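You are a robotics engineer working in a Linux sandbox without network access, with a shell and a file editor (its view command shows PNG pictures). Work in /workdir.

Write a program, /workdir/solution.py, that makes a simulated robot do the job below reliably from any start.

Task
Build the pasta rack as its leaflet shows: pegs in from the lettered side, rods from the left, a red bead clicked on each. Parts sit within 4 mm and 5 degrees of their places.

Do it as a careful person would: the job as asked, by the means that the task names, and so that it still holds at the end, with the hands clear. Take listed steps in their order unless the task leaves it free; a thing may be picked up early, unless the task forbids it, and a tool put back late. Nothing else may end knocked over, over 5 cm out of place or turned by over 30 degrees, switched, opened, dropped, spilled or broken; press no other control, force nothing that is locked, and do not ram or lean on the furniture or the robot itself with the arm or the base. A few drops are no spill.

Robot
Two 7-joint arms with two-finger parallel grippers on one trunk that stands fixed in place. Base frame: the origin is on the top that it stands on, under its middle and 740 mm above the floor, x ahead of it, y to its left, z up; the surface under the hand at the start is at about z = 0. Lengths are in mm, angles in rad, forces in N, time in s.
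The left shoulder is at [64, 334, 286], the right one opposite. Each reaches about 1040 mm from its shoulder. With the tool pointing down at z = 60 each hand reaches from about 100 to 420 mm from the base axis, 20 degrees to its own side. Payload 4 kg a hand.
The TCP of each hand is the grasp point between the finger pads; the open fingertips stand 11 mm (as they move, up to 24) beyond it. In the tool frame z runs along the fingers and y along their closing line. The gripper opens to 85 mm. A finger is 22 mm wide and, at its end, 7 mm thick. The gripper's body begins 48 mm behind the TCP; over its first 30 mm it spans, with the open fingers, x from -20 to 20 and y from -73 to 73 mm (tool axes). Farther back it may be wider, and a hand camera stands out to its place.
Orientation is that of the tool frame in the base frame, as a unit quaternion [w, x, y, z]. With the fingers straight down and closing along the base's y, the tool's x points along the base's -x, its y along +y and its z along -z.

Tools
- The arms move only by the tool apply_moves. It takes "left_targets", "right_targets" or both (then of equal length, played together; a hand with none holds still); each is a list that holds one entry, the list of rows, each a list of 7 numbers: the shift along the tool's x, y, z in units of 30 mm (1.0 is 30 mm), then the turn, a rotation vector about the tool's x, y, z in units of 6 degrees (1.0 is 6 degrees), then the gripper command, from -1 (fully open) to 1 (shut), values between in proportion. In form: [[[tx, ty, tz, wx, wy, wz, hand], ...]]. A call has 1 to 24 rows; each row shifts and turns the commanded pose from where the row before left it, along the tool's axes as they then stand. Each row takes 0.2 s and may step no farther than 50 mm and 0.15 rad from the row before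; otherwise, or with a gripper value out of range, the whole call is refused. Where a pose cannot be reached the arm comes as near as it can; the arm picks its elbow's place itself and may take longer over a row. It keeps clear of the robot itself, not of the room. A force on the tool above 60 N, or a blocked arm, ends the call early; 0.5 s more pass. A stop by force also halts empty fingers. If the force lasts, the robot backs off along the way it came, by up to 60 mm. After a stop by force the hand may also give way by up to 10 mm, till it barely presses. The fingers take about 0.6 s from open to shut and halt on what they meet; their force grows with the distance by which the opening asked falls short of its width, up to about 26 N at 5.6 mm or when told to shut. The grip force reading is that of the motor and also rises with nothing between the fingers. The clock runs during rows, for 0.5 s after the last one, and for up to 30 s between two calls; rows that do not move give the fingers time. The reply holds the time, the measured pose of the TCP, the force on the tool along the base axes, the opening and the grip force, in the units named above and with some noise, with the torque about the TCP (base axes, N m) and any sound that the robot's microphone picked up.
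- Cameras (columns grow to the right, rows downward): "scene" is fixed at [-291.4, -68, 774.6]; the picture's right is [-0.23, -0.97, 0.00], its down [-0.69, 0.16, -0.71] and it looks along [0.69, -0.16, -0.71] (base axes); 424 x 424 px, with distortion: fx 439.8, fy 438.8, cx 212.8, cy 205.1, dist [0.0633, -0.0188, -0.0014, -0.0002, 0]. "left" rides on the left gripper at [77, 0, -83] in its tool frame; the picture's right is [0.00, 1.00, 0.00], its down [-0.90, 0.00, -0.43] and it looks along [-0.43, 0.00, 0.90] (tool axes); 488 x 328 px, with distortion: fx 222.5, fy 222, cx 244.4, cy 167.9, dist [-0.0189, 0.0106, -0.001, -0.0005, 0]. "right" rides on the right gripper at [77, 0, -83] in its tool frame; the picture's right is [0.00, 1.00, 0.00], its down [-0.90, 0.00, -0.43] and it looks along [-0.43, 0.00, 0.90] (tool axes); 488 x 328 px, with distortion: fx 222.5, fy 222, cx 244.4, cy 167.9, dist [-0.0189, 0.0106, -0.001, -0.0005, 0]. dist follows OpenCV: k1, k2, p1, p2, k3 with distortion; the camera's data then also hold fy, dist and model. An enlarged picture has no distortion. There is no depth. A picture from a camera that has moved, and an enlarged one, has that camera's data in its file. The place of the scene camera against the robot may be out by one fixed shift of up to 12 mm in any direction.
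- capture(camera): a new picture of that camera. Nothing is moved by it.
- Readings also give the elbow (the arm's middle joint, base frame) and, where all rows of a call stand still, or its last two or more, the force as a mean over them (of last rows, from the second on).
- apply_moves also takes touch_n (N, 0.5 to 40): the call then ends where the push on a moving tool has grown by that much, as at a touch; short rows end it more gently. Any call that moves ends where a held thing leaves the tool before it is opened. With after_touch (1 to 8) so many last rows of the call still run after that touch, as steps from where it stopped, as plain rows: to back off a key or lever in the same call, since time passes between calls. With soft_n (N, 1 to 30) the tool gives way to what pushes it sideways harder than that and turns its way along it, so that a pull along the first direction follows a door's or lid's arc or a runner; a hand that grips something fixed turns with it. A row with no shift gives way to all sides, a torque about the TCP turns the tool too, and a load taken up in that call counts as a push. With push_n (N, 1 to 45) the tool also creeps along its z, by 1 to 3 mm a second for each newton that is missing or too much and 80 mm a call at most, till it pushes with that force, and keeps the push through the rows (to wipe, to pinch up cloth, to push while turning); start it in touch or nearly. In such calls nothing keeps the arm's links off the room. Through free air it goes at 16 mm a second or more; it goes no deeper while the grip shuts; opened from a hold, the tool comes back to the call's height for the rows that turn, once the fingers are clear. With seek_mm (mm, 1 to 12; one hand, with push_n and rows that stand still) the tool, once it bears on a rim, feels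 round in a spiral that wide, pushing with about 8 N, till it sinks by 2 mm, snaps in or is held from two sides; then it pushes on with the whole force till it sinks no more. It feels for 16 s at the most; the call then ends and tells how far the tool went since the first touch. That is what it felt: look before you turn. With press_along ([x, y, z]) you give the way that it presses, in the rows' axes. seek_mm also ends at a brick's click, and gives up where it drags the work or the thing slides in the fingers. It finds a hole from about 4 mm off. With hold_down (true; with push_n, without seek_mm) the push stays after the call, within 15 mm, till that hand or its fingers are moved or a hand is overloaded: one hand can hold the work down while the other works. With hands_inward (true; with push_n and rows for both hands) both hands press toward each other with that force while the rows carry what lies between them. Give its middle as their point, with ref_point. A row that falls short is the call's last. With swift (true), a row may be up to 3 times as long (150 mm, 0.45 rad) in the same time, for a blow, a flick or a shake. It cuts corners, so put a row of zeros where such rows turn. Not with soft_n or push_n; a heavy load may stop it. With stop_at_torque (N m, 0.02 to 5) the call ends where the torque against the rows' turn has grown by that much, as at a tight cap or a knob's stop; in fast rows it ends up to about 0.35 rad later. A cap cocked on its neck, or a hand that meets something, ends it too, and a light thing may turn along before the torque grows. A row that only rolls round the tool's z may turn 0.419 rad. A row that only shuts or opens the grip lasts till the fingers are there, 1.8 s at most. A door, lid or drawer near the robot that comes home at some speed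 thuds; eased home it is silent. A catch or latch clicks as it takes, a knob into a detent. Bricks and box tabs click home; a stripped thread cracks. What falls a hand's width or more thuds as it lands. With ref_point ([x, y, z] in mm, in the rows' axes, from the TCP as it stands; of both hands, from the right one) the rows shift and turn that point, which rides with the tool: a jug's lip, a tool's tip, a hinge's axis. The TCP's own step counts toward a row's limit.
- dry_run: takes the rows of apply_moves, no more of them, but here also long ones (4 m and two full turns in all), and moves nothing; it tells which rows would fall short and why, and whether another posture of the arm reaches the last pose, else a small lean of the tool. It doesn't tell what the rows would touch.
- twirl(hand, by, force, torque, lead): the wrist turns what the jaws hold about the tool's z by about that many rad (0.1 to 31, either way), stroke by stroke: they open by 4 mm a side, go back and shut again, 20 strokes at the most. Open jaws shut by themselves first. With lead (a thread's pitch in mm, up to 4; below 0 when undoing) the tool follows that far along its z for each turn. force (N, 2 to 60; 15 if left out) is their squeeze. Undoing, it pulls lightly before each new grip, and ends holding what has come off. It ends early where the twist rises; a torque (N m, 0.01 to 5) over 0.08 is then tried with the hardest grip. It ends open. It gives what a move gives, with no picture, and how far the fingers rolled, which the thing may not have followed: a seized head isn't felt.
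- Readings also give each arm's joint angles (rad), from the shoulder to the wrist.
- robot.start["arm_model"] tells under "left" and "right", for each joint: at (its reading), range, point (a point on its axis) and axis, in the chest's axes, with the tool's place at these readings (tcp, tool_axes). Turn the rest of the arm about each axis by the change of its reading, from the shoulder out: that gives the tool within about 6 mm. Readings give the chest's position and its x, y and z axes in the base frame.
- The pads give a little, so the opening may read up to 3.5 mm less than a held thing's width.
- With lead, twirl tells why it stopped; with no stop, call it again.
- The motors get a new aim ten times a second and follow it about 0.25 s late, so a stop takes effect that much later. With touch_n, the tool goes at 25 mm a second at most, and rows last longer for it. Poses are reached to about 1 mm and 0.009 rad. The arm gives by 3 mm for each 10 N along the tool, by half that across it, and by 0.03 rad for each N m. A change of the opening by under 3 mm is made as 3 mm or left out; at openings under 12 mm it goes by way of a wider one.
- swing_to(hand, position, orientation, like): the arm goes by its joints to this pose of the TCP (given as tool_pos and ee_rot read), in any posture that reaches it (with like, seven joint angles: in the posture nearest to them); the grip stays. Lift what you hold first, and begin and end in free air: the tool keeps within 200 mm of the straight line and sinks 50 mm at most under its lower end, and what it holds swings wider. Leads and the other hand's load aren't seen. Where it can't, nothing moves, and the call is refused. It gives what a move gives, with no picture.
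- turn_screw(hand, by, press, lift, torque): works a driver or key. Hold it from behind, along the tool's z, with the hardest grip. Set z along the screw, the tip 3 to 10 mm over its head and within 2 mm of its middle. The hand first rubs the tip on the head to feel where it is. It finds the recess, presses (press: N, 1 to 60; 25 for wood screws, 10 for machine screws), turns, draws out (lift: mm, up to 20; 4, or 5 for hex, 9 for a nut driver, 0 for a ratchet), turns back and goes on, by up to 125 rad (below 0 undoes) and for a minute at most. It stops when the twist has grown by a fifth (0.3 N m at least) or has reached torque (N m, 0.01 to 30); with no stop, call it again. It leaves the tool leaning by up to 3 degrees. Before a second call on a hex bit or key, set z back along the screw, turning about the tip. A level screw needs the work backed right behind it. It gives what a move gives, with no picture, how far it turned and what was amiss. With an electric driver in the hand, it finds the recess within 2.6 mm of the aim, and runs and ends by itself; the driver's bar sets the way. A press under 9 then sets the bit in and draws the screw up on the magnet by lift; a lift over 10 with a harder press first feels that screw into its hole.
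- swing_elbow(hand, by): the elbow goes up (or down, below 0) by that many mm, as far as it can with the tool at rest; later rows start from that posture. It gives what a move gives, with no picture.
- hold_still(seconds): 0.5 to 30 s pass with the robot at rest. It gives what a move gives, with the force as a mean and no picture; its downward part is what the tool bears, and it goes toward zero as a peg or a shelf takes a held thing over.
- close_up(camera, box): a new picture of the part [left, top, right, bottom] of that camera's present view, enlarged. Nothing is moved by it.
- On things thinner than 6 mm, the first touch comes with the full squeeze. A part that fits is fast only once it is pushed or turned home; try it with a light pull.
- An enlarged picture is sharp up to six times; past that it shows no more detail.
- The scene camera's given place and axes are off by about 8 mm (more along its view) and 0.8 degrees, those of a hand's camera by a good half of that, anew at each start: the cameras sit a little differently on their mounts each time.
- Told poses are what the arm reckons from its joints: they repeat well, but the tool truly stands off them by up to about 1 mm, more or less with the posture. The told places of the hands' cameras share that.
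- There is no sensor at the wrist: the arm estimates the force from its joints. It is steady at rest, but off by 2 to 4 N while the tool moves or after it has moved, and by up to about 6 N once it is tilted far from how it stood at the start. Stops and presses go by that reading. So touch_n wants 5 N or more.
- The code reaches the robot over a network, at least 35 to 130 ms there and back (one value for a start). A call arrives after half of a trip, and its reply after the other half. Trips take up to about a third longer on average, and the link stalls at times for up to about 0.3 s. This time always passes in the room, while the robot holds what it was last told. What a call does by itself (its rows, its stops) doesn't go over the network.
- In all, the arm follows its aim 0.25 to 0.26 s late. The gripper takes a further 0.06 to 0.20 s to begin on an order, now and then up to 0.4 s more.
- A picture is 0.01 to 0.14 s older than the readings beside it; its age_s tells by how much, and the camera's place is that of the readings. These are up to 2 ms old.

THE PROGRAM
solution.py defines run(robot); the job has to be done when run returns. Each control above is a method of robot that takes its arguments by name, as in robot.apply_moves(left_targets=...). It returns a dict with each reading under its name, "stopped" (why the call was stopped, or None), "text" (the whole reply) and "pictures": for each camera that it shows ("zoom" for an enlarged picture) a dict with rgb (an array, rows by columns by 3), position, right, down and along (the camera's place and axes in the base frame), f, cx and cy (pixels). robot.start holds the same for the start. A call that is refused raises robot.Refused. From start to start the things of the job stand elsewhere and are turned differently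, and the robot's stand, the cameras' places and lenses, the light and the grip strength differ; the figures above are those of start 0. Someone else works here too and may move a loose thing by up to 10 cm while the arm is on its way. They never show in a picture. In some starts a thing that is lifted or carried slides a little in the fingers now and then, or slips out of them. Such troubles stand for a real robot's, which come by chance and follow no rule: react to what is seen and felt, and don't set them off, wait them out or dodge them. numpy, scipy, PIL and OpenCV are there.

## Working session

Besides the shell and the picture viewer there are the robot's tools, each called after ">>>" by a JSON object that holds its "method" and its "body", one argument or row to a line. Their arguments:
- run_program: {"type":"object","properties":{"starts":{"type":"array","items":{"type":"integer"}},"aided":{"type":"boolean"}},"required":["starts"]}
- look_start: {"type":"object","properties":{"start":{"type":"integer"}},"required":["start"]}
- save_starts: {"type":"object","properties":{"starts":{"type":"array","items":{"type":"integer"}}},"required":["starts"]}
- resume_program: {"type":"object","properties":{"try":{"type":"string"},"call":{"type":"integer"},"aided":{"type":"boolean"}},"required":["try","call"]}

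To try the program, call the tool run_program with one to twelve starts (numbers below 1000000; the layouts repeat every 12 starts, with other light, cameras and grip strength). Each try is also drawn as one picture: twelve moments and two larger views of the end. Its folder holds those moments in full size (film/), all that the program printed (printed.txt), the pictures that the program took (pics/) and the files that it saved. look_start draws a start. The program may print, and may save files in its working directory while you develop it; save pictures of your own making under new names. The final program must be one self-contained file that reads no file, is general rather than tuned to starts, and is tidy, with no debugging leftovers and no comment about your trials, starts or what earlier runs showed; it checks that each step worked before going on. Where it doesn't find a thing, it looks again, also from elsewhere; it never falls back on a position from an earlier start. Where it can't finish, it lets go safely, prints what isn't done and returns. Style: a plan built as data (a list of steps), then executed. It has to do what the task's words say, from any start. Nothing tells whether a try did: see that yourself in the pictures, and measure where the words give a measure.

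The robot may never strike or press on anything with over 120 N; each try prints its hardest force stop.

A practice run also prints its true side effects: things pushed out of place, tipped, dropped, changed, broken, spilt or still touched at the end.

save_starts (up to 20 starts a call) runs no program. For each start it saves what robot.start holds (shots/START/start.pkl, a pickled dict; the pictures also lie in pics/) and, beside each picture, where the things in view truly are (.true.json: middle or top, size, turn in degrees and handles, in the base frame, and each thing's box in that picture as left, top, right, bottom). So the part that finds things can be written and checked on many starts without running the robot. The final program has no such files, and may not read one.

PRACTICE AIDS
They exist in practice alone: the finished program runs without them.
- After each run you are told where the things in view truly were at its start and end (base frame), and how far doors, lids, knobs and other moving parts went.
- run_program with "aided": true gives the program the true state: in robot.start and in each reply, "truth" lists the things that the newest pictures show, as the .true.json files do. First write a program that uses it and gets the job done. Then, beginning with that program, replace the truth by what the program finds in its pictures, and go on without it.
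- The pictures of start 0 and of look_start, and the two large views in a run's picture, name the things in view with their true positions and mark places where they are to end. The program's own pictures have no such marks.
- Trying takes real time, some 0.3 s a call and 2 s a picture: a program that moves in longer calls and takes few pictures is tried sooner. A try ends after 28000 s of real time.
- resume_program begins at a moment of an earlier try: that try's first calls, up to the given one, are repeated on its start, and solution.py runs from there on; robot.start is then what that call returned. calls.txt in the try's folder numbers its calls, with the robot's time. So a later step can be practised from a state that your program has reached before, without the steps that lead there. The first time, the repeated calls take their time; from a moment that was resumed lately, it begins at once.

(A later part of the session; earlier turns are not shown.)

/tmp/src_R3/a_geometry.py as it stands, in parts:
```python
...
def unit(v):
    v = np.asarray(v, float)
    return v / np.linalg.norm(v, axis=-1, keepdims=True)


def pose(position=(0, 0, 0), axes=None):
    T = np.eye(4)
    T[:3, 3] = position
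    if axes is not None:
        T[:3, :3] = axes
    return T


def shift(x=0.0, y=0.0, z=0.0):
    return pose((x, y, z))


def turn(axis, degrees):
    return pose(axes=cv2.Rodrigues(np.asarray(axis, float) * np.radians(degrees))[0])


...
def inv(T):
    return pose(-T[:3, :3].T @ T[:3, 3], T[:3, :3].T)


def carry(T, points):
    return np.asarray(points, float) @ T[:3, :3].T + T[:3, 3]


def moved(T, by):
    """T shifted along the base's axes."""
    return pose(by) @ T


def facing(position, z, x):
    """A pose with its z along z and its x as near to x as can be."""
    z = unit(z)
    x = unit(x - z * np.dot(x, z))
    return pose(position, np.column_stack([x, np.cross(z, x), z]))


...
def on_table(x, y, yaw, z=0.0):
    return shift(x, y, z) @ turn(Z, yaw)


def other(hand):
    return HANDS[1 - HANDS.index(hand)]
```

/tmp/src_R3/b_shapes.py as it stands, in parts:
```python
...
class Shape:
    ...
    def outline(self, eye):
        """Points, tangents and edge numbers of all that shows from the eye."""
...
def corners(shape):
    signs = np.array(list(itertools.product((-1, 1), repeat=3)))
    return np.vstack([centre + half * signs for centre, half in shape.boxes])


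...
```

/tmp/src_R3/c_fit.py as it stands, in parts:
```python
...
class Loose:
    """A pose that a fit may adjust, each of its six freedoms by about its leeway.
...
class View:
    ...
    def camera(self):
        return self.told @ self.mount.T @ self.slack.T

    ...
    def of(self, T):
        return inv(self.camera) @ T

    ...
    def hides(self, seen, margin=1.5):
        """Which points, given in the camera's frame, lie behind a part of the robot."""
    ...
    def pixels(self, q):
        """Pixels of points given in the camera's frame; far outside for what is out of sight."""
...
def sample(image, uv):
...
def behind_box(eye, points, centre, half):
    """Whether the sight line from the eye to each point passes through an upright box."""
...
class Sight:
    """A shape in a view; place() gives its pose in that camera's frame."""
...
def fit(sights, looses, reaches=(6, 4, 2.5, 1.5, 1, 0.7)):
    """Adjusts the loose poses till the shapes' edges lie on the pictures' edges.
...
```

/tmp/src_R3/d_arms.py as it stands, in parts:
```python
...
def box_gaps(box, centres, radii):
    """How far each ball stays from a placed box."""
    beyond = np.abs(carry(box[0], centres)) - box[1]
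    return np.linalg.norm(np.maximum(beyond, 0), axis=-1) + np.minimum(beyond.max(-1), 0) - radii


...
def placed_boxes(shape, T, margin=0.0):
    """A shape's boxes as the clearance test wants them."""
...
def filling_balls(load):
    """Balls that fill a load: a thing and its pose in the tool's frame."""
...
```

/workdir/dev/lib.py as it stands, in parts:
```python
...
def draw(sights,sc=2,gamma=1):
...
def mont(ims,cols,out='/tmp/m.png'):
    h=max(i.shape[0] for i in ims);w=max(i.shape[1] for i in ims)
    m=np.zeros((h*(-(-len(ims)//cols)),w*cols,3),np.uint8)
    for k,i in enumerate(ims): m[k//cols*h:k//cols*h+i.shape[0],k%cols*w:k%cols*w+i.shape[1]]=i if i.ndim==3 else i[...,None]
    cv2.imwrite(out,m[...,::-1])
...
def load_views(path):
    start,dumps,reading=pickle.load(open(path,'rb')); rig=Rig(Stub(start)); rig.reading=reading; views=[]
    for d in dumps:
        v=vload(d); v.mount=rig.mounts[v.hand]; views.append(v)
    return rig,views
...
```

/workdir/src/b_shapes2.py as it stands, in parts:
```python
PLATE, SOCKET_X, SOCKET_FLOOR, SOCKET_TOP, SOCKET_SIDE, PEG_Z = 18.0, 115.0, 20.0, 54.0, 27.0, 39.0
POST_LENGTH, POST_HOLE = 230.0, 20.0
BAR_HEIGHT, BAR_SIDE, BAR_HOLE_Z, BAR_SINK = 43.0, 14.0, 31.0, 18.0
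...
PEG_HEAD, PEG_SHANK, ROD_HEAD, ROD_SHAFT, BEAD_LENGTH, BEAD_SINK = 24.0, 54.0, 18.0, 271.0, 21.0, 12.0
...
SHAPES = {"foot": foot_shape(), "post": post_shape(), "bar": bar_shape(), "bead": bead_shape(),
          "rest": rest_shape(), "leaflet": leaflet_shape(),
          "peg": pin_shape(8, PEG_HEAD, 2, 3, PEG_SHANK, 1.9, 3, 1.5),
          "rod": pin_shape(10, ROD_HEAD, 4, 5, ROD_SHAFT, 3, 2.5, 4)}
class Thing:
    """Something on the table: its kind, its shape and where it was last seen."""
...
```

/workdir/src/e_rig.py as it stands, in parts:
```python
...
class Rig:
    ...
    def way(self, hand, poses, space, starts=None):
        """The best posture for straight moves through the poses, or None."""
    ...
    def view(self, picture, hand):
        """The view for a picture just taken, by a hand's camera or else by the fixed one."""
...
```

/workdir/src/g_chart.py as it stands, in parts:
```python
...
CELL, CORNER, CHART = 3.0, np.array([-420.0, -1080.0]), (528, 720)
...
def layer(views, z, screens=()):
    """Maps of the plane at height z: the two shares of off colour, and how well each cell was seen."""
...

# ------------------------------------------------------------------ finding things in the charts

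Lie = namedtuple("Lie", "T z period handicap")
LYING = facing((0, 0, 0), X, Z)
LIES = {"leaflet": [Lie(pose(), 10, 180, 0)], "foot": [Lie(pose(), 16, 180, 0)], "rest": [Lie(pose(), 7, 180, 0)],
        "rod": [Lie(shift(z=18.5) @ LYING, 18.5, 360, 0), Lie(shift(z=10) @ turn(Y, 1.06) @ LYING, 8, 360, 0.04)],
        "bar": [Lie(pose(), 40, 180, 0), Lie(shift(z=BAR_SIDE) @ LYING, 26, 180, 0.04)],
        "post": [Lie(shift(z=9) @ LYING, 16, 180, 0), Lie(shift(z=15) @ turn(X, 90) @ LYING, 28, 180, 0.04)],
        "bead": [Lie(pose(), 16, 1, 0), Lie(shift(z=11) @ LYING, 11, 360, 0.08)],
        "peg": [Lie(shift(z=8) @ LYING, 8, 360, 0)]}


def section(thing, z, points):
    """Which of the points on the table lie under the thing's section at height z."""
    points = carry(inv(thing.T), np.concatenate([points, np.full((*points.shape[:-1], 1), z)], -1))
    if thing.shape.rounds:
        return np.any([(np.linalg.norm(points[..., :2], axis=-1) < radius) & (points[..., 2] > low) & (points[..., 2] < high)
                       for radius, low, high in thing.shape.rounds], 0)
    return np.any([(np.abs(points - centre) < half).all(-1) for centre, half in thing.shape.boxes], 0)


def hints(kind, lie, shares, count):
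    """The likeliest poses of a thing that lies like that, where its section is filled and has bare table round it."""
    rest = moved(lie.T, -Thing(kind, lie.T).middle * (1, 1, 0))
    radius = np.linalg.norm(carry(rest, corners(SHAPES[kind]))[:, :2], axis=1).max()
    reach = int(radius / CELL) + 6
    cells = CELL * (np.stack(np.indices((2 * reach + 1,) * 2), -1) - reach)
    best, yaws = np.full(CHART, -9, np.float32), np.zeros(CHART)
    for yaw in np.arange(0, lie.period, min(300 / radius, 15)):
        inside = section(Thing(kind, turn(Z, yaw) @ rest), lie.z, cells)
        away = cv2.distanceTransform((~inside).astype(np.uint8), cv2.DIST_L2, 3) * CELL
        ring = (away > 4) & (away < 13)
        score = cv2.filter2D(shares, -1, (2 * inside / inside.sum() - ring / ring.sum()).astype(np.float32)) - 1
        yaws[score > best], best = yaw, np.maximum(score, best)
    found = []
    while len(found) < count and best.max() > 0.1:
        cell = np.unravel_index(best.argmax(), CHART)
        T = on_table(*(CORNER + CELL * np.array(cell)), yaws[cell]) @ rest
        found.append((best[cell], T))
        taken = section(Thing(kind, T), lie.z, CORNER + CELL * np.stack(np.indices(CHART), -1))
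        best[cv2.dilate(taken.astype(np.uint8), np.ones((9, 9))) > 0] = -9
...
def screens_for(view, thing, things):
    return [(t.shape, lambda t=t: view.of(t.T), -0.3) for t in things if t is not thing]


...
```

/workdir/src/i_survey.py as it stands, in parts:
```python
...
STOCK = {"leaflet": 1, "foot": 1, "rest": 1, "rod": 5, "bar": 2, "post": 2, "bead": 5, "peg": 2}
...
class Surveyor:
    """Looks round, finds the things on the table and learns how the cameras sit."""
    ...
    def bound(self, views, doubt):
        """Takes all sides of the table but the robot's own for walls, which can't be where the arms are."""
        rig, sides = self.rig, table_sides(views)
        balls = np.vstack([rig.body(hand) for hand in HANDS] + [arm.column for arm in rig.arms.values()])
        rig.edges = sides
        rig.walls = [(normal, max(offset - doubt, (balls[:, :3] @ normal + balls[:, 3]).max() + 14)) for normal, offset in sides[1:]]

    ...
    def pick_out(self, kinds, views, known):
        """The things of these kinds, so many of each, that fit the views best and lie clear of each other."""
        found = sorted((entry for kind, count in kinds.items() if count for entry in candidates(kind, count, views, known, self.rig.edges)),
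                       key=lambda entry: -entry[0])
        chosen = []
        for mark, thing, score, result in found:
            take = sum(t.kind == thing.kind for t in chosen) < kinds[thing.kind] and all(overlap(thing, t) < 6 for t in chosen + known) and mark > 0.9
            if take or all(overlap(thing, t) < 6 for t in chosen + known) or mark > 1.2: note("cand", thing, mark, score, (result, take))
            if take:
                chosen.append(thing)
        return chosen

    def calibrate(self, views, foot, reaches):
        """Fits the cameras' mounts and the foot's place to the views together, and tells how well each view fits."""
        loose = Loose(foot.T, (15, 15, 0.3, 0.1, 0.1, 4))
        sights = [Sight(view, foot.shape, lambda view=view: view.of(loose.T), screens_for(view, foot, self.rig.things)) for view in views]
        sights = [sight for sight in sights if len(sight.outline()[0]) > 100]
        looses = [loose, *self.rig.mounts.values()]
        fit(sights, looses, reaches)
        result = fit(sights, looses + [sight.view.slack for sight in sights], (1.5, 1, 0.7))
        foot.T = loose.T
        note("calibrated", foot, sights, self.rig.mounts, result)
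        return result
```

View /tmp/m.png

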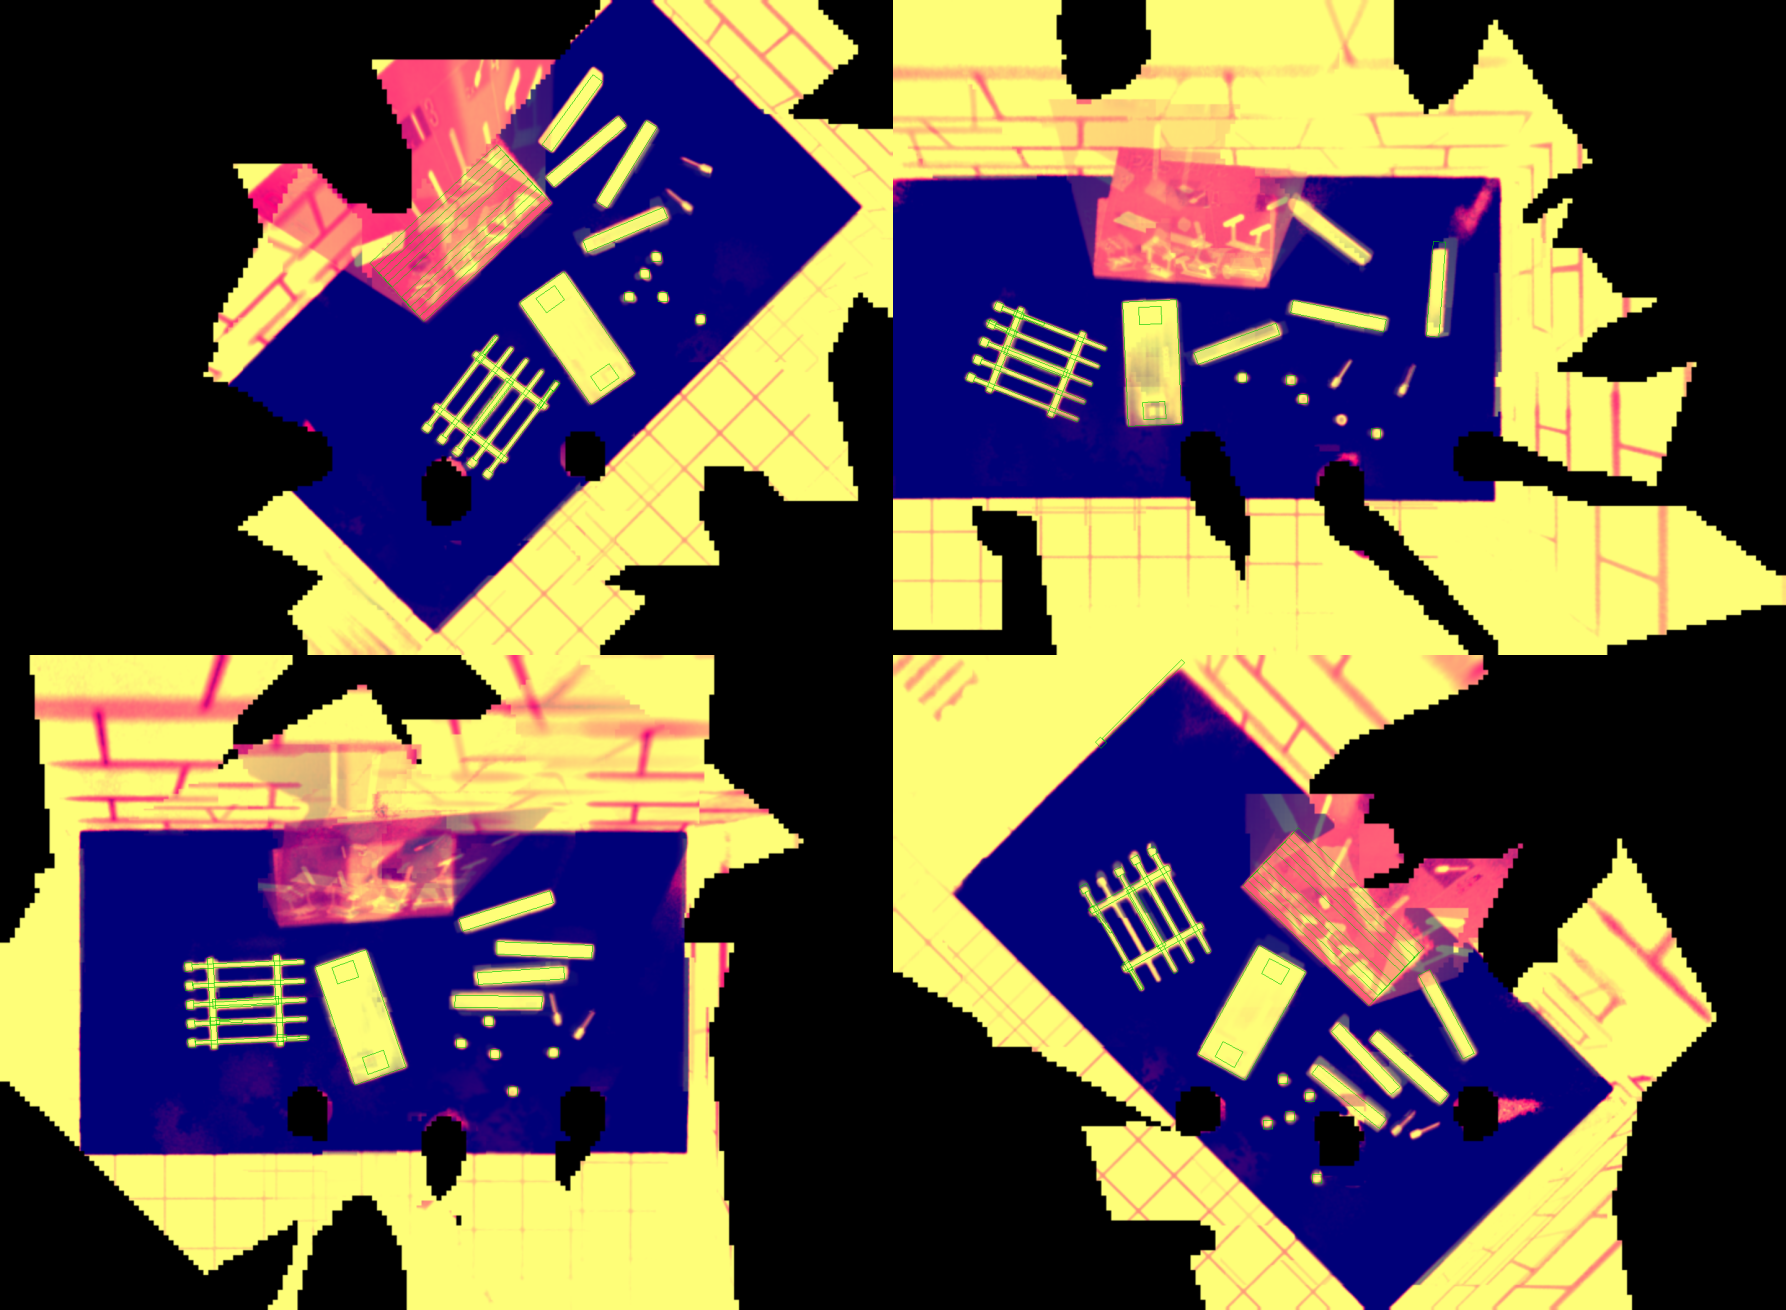

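```bash
cd /workdir; python3 - <<'E'
p='/workdir/src/g_chart.py'; s=open(p).read()
i=s.index('# ------------------------------------------------------------------ finding things in the charts')
s=s[:i]+'''# ------------------------------------------------------------------ finding things in the charts

Lie = namedtuple("Lie", "T z period handicap")
LYING = facing((0, 0, 0), X, Z)
LIES = {"leaflet": [Lie(pose(), 10, 180, -0.4)], "foot": [Lie(pose(), 16, 180, 0)], "rest": [Lie(pose(), 7, 180, -0.1)],
        "rod": [Lie(shift(z=18.5) @ LYING, 18.5, 360, 0), Lie(shift(z=10) @ turn(Y, 1.06) @ LYING, 8, 360, 0.04)],
        "bar": [Lie(pose(), 40, 180, 0), Lie(shift(z=BAR_SIDE) @ LYING, 26, 180, 0.1)],
        "post": [Lie(shift(z=9) @ LYING, 16, 180, 0), Lie(shift(z=15) @ turn(X, 90) @ LYING, 28, 180, 0.1)],
        "bead": [Lie(pose(), 16, 1, 0), Lie(shift(z=11) @ LYING, 11, 360, 0.08)],
        "peg": [Lie(shift(z=8) @ LYING, 8, 360, -0.1)]}


def section(thing, z, points):
    """Which of the points on the table lie under the thing's section at height z."""
    points = carry(inv(thing.T), np.concatenate([points, np.full((*points.shape[:-1], 1), z)], -1))
    if thing.shape.rounds:
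        return np.any([(np.linalg.norm(points[..., :2], axis=-1) < radius) & (points[..., 2] > low) & (points[..., 2] < high)
                       for radius, low, high in thing.shape.rounds], 0)
    return np.any([(np.abs(points - centre) < half).all(-1) for centre, half in thing.shape.boxes], 0)


def blot(chart, thing, margin, value):
    """Fills a chart's cells that lie under a thing's lower parts."""
    signs = np.array(list(itertools.product((-1, 1), repeat=3)))
    for centre, half in thing.shape.boxes:
        points = carry(thing.T, centre + (half + margin) * signs)
        if points[:, 2].min() < 60:
            cv2.fillConvexPoly(chart, cv2.convexHull(np.round((points[:, :2] - CORNER) / CELL).astype(np.int32)[:, ::-1].copy()), value)


def hints(kind, lie, shares, count):
    """The likeliest poses of a thing that lies like that, where its section is filled and has bare table round it."""
    rest = moved(lie.T, -Thing(kind, lie.T).middle * (1, 1, 0))
    radius = np.linalg.norm(carry(rest, corners(SHAPES[kind]))[:, :2], axis=1).max()
    reach = int(radius / CELL) + 6
    inside = section(Thing(kind, rest), lie.z, CELL / 3 * (np.stack(np.indices((6 * reach + 3,) * 2), -1) - 3 * reach - 1))
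    away = cv2.distanceTransform((~inside).astype(np.uint8), cv2.DIST_L2, 3) * CELL / 3
    ring = (away > 3) & (away < 12)
    pattern = cv2.blur((2 * inside / inside.sum() - ring / ring.sum()).astype(np.float32), (3, 3)) * 9
    best, yaws = np.full(CHART, -9, np.float32), np.zeros(CHART)
    for yaw in np.arange(0, lie.period, min(300 / radius, 15)):
        turned = cv2.warpAffine(pattern, cv2.getRotationMatrix2D((3 * reach + 1,) * 2, yaw, 1), pattern.shape)
        score = cv2.filter2D(shares, -1, turned[1::3, 1::3].copy()) - 1
        yaws[score > best], best = yaw, np.maximum(score, best)
    found = []
    while len(found) < count and best.max() > 0.2 + lie.handicap:
        cell = np.unravel_index(best.argmax(), CHART)
        found.append((best[cell], on_table(*(CORNER + CELL * np.array(cell)), yaws[cell]) @ rest))
        best[cell] = -9
        blot(best, Thing(kind, found[-1][1]), 10, -9)
    return found


def best_views(views, thing, count):
    """The views that show most of a thing's outline, and show it largest."""
    def worth(view):
        seen = carry(view.of(thing.T), thing.shape.outline(inv(view.of(thing.T))[:3, 3])[0][::4])
        shows = view.inside(view.pixels(seen), 4) & ~view.hides(seen)
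        return shows.mean() ** 2 * view.f[0] / np.linalg.norm(view.camera[:3, 3] - thing.middle)
    return sorted(views, key=worth)[::-1][:count]


def sights_of(thing, loose, views, things):
    """The sights of a thing at a loose pose, with the other things in the way."""
    return [Sight(view, thing.shape, lambda view=view: view.of(loose.T),
                  [(t.shape, lambda T=view.of(t.T): T, -0.3) for t in things if t is not thing]) for view in views]


def overlap(a, b):
    """How deep two things reach into each other."""
    balls = filling_balls((a, a.T))
    return -min(box_gaps(box, balls[:, :3], balls[:, 3]).min() for box in placed_boxes(b.shape, b.T))


def candidates(kind, count, views, known, sides):
    """Things of a kind that the views may show beside the known ones, each with a mark for how well it fits them."""
    found, cells = [], CORNER + CELL * np.stack(np.indices(CHART), -1)
    table = np.all([cells @ normal[:2] < offset - 12 for normal, offset in sides], 0)
    for lie in LIES[kind]:
        shares, weight = layer(views, lie.z, [t for t in known if t.kind == "leaflet"])
        shares = np.where((weight > 0) & table, shares[..., int(kind == "leaflet")], 0.35).astype(np.float32)
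        for thing in known:
            if {kind, thing.kind} != {"rod", "rest"}:
                blot(shares, thing, 3, 0.1)
        for score, T in hints(kind, lie, shares, count + 3):
            thing = Thing(kind, T)
            chosen, pivot = best_views(views, thing, 4), pose(thing.middle)
            for yaw in (0, 180)[:1 + (lie.period == 360)]:
                loose = Loose(pivot @ turn(Z, yaw) @ inv(pivot) @ T, (8, 8, 0, 0, 0, 20 if kind == "bead" else 4), pivot)
                result = fit(sights_of(thing, loose, chosen, known), [loose], (9, 6, 4, 2.5, 1.5))
                found.append((score + (result.support + result.weakest) / 2 - lie.handicap, Thing(kind, loose.T), score, result))
    return found


Tell = namedtuple("Tell", "flip grain patches")
TELLS = {"foot": Tell(turn(Z, 180), 4, [((0, -40, PLATE), 55 * X, 16 * Y)]),
         "post": Tell(shift(z=POST_LENGTH) @ turn(X, 180), 7, [((0, side * 15, POST_HOLE), side * 9 * Z, 6.5 * X) for side in (-1, 1)]),
         "bar": Tell(shift(z=BAR_HEIGHT) @ turn(X, 180), 11, [((side * BAR_SIDE, 0, BAR_HOLE_Z), side * 98 * Y, 5 * Z) for side in (-1, 1)]),
         "bead": Tell(shift(z=BEAD_LENGTH) @ turn(X, 180), 9, [((0, 0, 0), 6 * Y, 6 * X)])}


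def darkness(view, thing, T, things):
    """How dark a thing's holes or letters are in a view, for each patch that would show them if it lay at T."""
    found, tell = [], TELLS[thing.kind]
    for centre, a, b in tell.patches:
        shares = np.stack(np.meshgrid(*(np.linspace(-1, 1, 2 * int(np.linalg.norm(v)) + 1) for v in (a, b))), -1).reshape(-1, 2)
        points, eye = carry(T, centre + shares @ (a, b)), view.camera[:3, 3]
        seen, slant = carry(inv(view.camera), points), unit(eye - points.mean(0)) @ T[:3, :3] @ unit(np.cross(a, b))
        if slant > 0.35 and slant * tell.grain * view.f[0] > 3 * abs(seen[:, 2].mean()):
            shows = view.inside(view.pixels(seen)) & ~view.hides(seen)
            for frame, half, _ in (box for t in things if t is not thing for box in placed_boxes(t.shape, t.T, 1)):
                shows &= ~behind_box(carry(frame, eye), carry(frame, points), 0, half)
            if shows.mean() > 0.85:
                low, high = np.percentile(sample(view.rgb, view.pixels(seen[shows])).sum(-1), (5, 75))
                found.append(1 - low / (high + 1))
    return found
'''
open(p,'w').write(s)
p='/workdir/src/i_survey.py'; s=open(p).read()
s=s.replace('''        sights = [Sight(view, foot.shape, lambda view=view: view.of(loose.T), screens_for(view, foot, self.rig.things)) for view in views]
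        sights = [sight for sight in sights if len(sight.outline()[0]) > 100]''','''        sights = [sight for sight in sights_of(foot, loose, views, self.rig.things) if len(sight.outline()[0]) > 100]''')
s=s.replace("and mark > 0.9","and mark > 1.1").replace(" or mark > 1.2: note"," and mark > 0.8: note")
open(p,'w').write(s)
E
cat > /tmp/t3.py <<'E'
exec(open('/workdir/dev/lib.py').read())
ims=[]
for d in sys.argv[1:]:
    print(d); t0=time.time(); rig,views=load_views(d+'/views.pkl'); S=Surveyor(rig); S.bound(views,0)
    rig.things=S.pick_out({'leaflet':1},views,[])
    foot=S.pick_out({'foot':1},views,rig.things)[0]
    S.calibrate(views,foot,(14,10,7,5,3,2))
    rig.things=S.pick_out({'leaflet':1},views,[foot])+[foot]
    for ks in (('rod',),('rest',),('bar','post'),('bead',),('peg',)):
        rig.things+=S.pick_out({k:STOCK[k] for k in ks},views,rig.things)
    print(time.time()-t0)
    for t in rig.things:
        if t.kind in TELLS: print(t.kind,[np.array([x for v in views for x in darkness(v,t,T,rig.things)]) for T in (t.T,t.T@TELLS[t.kind].flip)])
    v=best_views(views,rig.things[0],2)
    for w in v: ims.append(draw([Sight(w,t.shape,lambda t=t:w.of(t.T)) for t in rig.things if t.kind in ('leaflet','rest')],sc=1.2))
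mont(ims,3)
E
python3 /tmp/t3.py runs/032_start{0,5,3,11} > /tmp/o.txt; grep -v "+ rod\|+ bead" /tmp/o.txt | cut -c1-150
```

```text
runs/032_start0
  + leaflet mid [598.7 -41.6 132.5] yaw 132.8 mark 1.37 score 0.45 sup 0.66 0.39
  + foot mid [ 342.7 -323.3   27. ] yaw 34.3 mark 1.38 score 0.82 sup 0.59 0.52
calibrated [ 344.17 -319.05   -0.01    0.01   -0.     34.99] sup 0.89 0.56 [('r', 273, 1.0), ('l', 363, 0.89), ('r', 652, 0.86), ('r', 337, 0.85), ('l
    left [ 1.22 -1.54  2.04 -0.17  0.32  0.06] [2.07 2.15 1.54 0.21 0.26 0.13]
    right [-2.24 -1.27 -2.43  0.36 -0.07 -0.14] [1.02 1.16 0.6  0.15 0.1  0.06]
  + leaflet mid [598.4 -35.3 132.5] yaw 133.0 mark 1.37 score 0.44 sup 0.70 0.36
  + rest mid [ 178.2 -107.5    7. ] yaw 142.8 mark 1.42 score 0.63 sup 0.70 0.67
  + post mid [ 765.  -438.1    9. ] yaw 148.3 mark 1.70 score 0.82 sup 0.92 0.84
  + post mid [ 795.7 -339.5    9. ] yaw 130.1 mark 1.67 score 0.91 sup 0.77 0.74
  + bar mid [ 607.2 -434.3   21.5] yaw 22.9 mark 1.38 score 0.57 sup 0.81 0.79
  + bar mid [ 888.8 -305.9   21.5] yaw 53.9 mark 1.36 score 0.58 sup 0.83 0.73
  - bead mid [ 758.1 -630.    10.5] yaw 0.0 mark 0.98 score 0.44 sup 0.56 0.52
  - bead mid [ 757.3 -629.    11. ] yaw -179.8 mark 0.94 score 0.55 sup 0.52 0.42
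  - bead mid [ 757.7 -629.3   11. ] yaw 0.0 mark 0.93 score 0.55 sup 0.48 0.43
  - bead mid [ 664.4 -585.7   10.5] yaw 0.0 mark 0.90 score 0.33 sup 0.59 0.54
  - bead mid [ 664.6 -584.5   11. ] yaw -16.6 mark 0.82 score 0.42 sup 0.50 0.46
  - bead mid [ 664.2 -587.1   11. ] yaw 177.9 mark 0.81 score 0.42 sup 0.49 0.45
  + peg mid [ 966.4 -338.3    8. ] yaw 139.8 mark 1.72 score 0.63 sup 1.00 1.00
  + peg mid [ 851.5 -253.7    8. ] yaw -36.3 mark 1.71 score 0.61 sup 1.00 1.00
  - peg mid [ 913.6 -297.5    8. ] yaw -34.3 mark 1.69 score 0.59 sup 1.00 1.00
  - peg mid [ 681.1 -563.9    8. ] yaw 50.1 mark 1.44 score 0.50 sup 0.84 0.84
  - peg mid [ 767.4 -606.2    8. ] yaw 66.0 mark 1.39 score 0.48 sup 0.80 0.83
  - peg mid [ 681.1 -565.3    8. ] yaw -121.0 mark 1.09 score 0.50 sup 0.55 0.44
  - peg mid [ 767.2 -608.     8. ] yaw -115.8 mark 1.04 score 0.48 sup 0.55 0.38
30.806384086608887
foot [array([], dtype=float64), array([], dtype=float64)]
post [array([], dtype=float64), array([], dtype=float64)]
post [array([], dtype=float64), array([], dtype=float64)]
bar [array([], dtype=float64), array([], dtype=float64)]
bar [array([], dtype=float64), array([], dtype=float64)]
bead [array([], dtype=float64), array([0.17])]
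bead [array([], dtype=float64), array([0.3 , 0.21, 0.06])]
bead [array([], dtype=float64), array([0.12, 0.06, 0.23, 0.2 ])]
bead [array([], dtype=float64), array([0.09, 0.06])]
bead [array([], dtype=float64), array([0.1 , 0.07, 0.24])]
runs/032_start5
  + leaflet mid [577.6 380.6 132.5] yaw 86.1 mark 1.37 score 0.46 sup 0.64 0.37
  + foot mid [286.7 454.5  27. ] yaw 2.3 mark 1.27 score 0.67 sup 0.66 0.54
calibrated [284.05 451.25  -0.1   -0.01   0.01   2.49] sup 0.92 0.61 [('r', 236, 0.99), ('l', 307, 0.97), ('l', 297, 1.0), ('l', 390, 0.79), ('l', 360
    left [-4.35  0.23  3.18 -0.09  0.25 -0.03] [1.06 1.32 0.53 0.18 0.11 0.07]
    right [ -3.68   1.08 -12.6   -0.36  -0.27  -0.4 ] [3.88 3.8  5.35 0.32 0.43 0.31]
  + leaflet mid [576.9 380.5 132.5] yaw 86.0 mark 1.26 score 0.48 sup 0.46 0.30
  + rest mid [287.2 733.    7. ] yaw 68.6 mark 1.45 score 0.63 sup 0.73 0.70
  + post mid [397.5   0.6   9. ] yaw 78.2 mark 1.36 score 0.80 sup 0.64 0.48
  + bar mid [330.7 246.4  21.5] yaw 20.1 mark 1.13 score 0.36 sup 0.78 0.76
  - post mid [603.2  25.8   9. ] yaw 52.2 mark 1.10 score 0.64 sup 0.53 0.37
  - post mid [ 463.1 -235.3    9. ] yaw 175.8 mark 1.07 score 0.59 sup 0.49 0.48
  - bar mid [ 453.  -234.2   21.5] yaw 85.8 mark 1.06 score 0.56 sup 0.50 0.51
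  - bar mid [ 450.7 -234.5   14. ] yaw 85.4 mark 0.87 score 0.59 sup 0.41 0.34
  - bar mid [591.8  29.4  21.5] yaw 141.8 mark 0.85 score 0.57 sup 0.31 0.26
  - bead mid [ 547.3 -241.4   11. ] yaw -5.3 mark 0.97 score 0.49 sup 0.57 0.55
  - bead mid [ 546.3 -241.5   11. ] yaw 174.2 mark 0.96 score 0.49 sup 0.55 0.54
  - bead mid [ 548.4 -237.5   10.5] yaw -0.0 mark 0.95 score 0.44 sup 0.51 0.51
  - bead mid [ 358.9 -231.7   10.5] yaw -0.0 mark 0.94 score 0.48 sup 0.48 0.44
  - bead mid [668.1 107.8  10.5] yaw -0.0 mark 0.91 score 0.48 sup 0.45 0.42
  - bead mid [ 361.6 -227.4   11. ] yaw 8.9 mark 0.86 score 0.51 sup 0.46 0.41
  - bead mid [667.8 107.2  11. ] yaw 56.2 mark 0.85 score 0.48 sup 0.47 0.41
  - bead mid [667.2 106.1  11. ] yaw -125.3 mark 0.84 score 0.48 sup 0.45 0.41
  - peg mid [ 518.7 -253.8    8. ] yaw 2.6 mark 0.89 score 0.34 sup 0.48 0.42
  - peg mid [ 389. -222.    8.] yaw 175.7 mark 0.88 score 0.38 sup 0.41 0.38
  - peg mid [ 520.9 -232.9    8. ] yaw 166.0 mark 0.86 score 0.39 sup 0.38 0.36
  - peg mid [ 518.  -252.6    8. ] yaw -174.8 mark 0.86 score 0.34 sup 0.42 0.42
  - peg mid [ 392.  -220.6    8. ] yaw 1.9 mark 0.83 score 0.38 sup 0.40 0.30
  - peg mid [650.6  94.1   8. ] yaw 41.7 mark 0.83 score 0.40 sup 0.36 0.29
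  - peg mid [651.1  90.4   8. ] yaw -138.4 mark 0.82 score 0.40 sup 0.35 0.28
  - peg mid [ 520.  -232.7    8. ] yaw -5.2 mark 0.81 score 0.39 sup 0.35 0.30
34.40198850631714
foot [array([], dtype=float64), array([], dtype=float64)]
post [array([], dtype=float64), array([], dtype=float64)]
bar [array([], dtype=float64), array([], dtype=float64)]
bead [array([], dtype=float64), array([0.23, 0.13, 0.08, 0.25, 0.06])]
bead [array([], dtype=float64), array([0.27, 0.12, 0.14])]
bead [array([], dtype=float64), array([0.45, 0.06, 0.2 , 0.14, 0.16])]
bead [array([], dtype=float64), array([0.34, 0.25])]
bead [array([], dtype=float64), array([0.36, 0.08, 0.22])]
runs/032_start3
  - leaflet mid [610.9 204.4 132.5] yaw 95.3 mark 0.96 score 0.21 sup 0.44 0.26
  + foot mid [286.6 204.9  27. ] yaw 17.5 mark 1.23 score 0.77 sup 0.48 0.44
calibrated [285.9  206.13  -0.03  -0.     0.03  18.89] sup 0.83 0.56 [('r', 134, 0.56), ('l', 220, 0.95), ('l', 506, 0.92), ('r', 698, 0.92), ('l', 30
    left [ 0.1  -2.41  8.31  0.41  0.23 -0.01] [1.1  1.18 0.72 0.15 0.15 0.08]
    right [-0.08 -3.77  7.95 -0.21 -0.12  0.43] [1.67 2.09 1.   0.21 0.16 0.11]
  - leaflet mid [617.6 204.2 132.5] yaw 95.0 mark 1.05 score 0.25 sup 0.50 0.31
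  + rest mid [322.7 484.1   7. ] yaw 92.8 mark 1.37 score 0.63 sup 0.71 0.57
  + post mid [ 543.  -146.6    9. ] yaw 107.7 mark 1.50 score 0.73 sup 0.82 0.72
  + post mid [ 449.2 -238.7    9. ] yaw 87.5 mark 1.47 score 0.82 sup 0.68 0.61
  + bar mid [ 385.9 -182.3   21.5] yaw 3.7 mark 1.35 score 0.65 sup 0.74 0.65
  + bar mid [ 323.3 -127.6   21.5] yaw -0.6 mark 1.33 score 0.68 sup 0.70 0.61
  - bead mid [ 246.4 -323.5   10.5] yaw 0.0 mark 0.93 score 0.44 sup 0.58 0.42
  - bead mid [ 245.8 -324.2   11. ] yaw -10.1 mark 0.85 score 0.46 sup 0.51 0.43
  - bead mid [ 245.1 -323.8   11. ] yaw 175.2 mark 0.84 score 0.46 sup 0.50 0.41
  - bead mid [ 282.1 -271.9   10.5] yaw 0.0 mark 0.81 score 0.35 sup 0.54 0.39
  + peg mid [ 307.6 -266.7    8. ] yaw 13.3 mark 1.30 score 0.40 sup 0.81 0.78
  + peg mid [ 269.3 -338.1    8. ] yaw -35.7 mark 1.15 score 0.38 sup 0.72 0.61
34.1395378112793
foot [array([], dtype=float64), array([], dtype=float64)]
post [array([], dtype=float64), array([], dtype=float64)]
post [array([], dtype=float64), array([], dtype=float64)]
bar [array([0.52]), array([0.11])]
bar [array([], dtype=float64), array([], dtype=float64)]
bead [array([], dtype=float64), array([0.29, 0.12])]
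bead [array([], dtype=float64), array([0.18, 0.24, 0.26])]
bead [array([], dtype=float64), array([0.22, 0.12, 0.08, 0.18])]
bead [array([], dtype=float64), array([0.35, 0.13, 0.07, 0.22])]
bead [array([], dtype=float64), array([0.33, 0.13, 0.25])]
runs/032_start11
  + leaflet mid [527.6  13.1 132.5] yaw 46.4 mark 1.35 score 0.50 sup 0.56 0.34
  + foot mid [298.2 213.6  27. ] yaw 151.4 mark 1.26 score 0.79 sup 0.50 0.43
calibrated [296.51 209.7   -0.02   0.04   0.02 150.75] sup 0.73 0.25 [('r', 253, 0.97), ('l', 495, 0.97), ('r', 521, 0.91), ('l', 323, 0.77), ('l', 70
    left [-0.66 -5.85  6.12 -0.08 -0.15  0.27] [1.76 2.05 1.25 0.17 0.17 0.13]
    right [-1.16  1.31 -8.92  0.19 -0.77  0.24] [1.86 2.01 1.67 0.22 0.19 0.15]
  + leaflet mid [529.7  12.9 132.5] yaw 46.3 mark 1.31 score 0.46 sup 0.57 0.33
  - rod mid [497.1 503.9  18.5] yaw -150.8 mark 1.09 score 0.51 sup 0.67 0.51
  - rod mid [500.7 506.   18.5] yaw 29.3 mark 1.08 score 0.51 sup 0.65 0.50
  - rod mid [501.  507.8   7.7] yaw 31.6 mark 0.83 score 0.41 sup 0.49 0.44
  - rod mid [497.2 503.2   7.7] yaw -149.4 mark 0.83 score 0.41 sup 0.54 0.39
  + rest mid [525.8 466.3   7. ] yaw 29.3 mark 1.27 score 0.51 sup 0.69 0.64
  + post mid [ 164.9 -169.5    9. ] yaw 48.2 mark 1.41 score 0.77 sup 0.76 0.52
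  + post mid [ 293.1 -260.7    9. ] yaw 28.0 mark 1.34 score 0.71 sup 0.68 0.58
  + bar mid [184.7 -64.6  21.5] yaw 133.6 mark 1.34 score 0.72 sup 0.63 0.60
  - bar mid [ 94.  -24.6  21.5] yaw 141.1 mark 0.99 score 0.50 sup 0.54 0.43
  - bar mid [ 94.9 -25.7  14. ] yaw 140.7 mark 0.86 score 0.60 sup 0.40 0.30
  - bead mid [   6.8 -184.3   10.5] yaw -0.0 mark 1.10 score 0.58 sup 0.57 0.48
  - bead mid [   7.1 -182.6   11. ] yaw 20.3 mark 1.02 score 0.50 sup 0.61 0.59
  - bead mid [   5.4 -183.4   11. ] yaw -169.3 mark 0.99 score 0.50 sup 0.59 0.57
  - bead mid [611.9 570.8  10.5] yaw 0.0 mark 0.96 score 0.53 sup 0.43 0.43
  - bead mid [154.7  59.5  11. ] yaw -115.3 mark 0.89 score 0.42 sup 0.57 0.53
  - bead mid [156.2  59.5  11. ] yaw 67.2 mark 0.80 score 0.42 sup 0.49 0.43
  + peg mid [  13.3 -210.7    8. ] yaw -66.2 mark 1.43 score 0.46 sup 0.89 0.85
  - peg mid [478.4 490.5   8. ] yaw 33.7 mark 0.95 score 0.41 sup 0.49 0.39
  - peg mid [477.2 489.    8. ] yaw -152.3 mark 0.92 score 0.41 sup 0.51 0.30
  - peg mid [526.4 520.5   8. ] yaw -149.4 mark 0.90 score 0.37 sup 0.47 0.38
  - peg mid [144.7  36.    8. ] yaw -118.5 mark 0.86 score 0.30 sup 0.48 0.43
  - peg mid [527.7 525.5   8. ] yaw 33.0 mark 0.86 score 0.37 sup 0.46 0.31
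34.1413950920105
foot [array([], dtype=float64), array([], dtype=float64)]
post [array([], dtype=float64), array([], dtype=float64)]
post [array([], dtype=float64), array([], dtype=float64)]
bar [array([], dtype=float64), array([], dtype=float64)]
bead [array([], dtype=float64), array([0.19, 0.56])]
bead [array([], dtype=float64), array([0.31, 0.2 , 0.7 ])]
bead [array([], dtype=float64), array([0.36, 0.29])]
bead [array([], dtype=float64), array([0.27, 0.59])]
bead [array([], dtype=float64), array([0.32, 0.23])]
```

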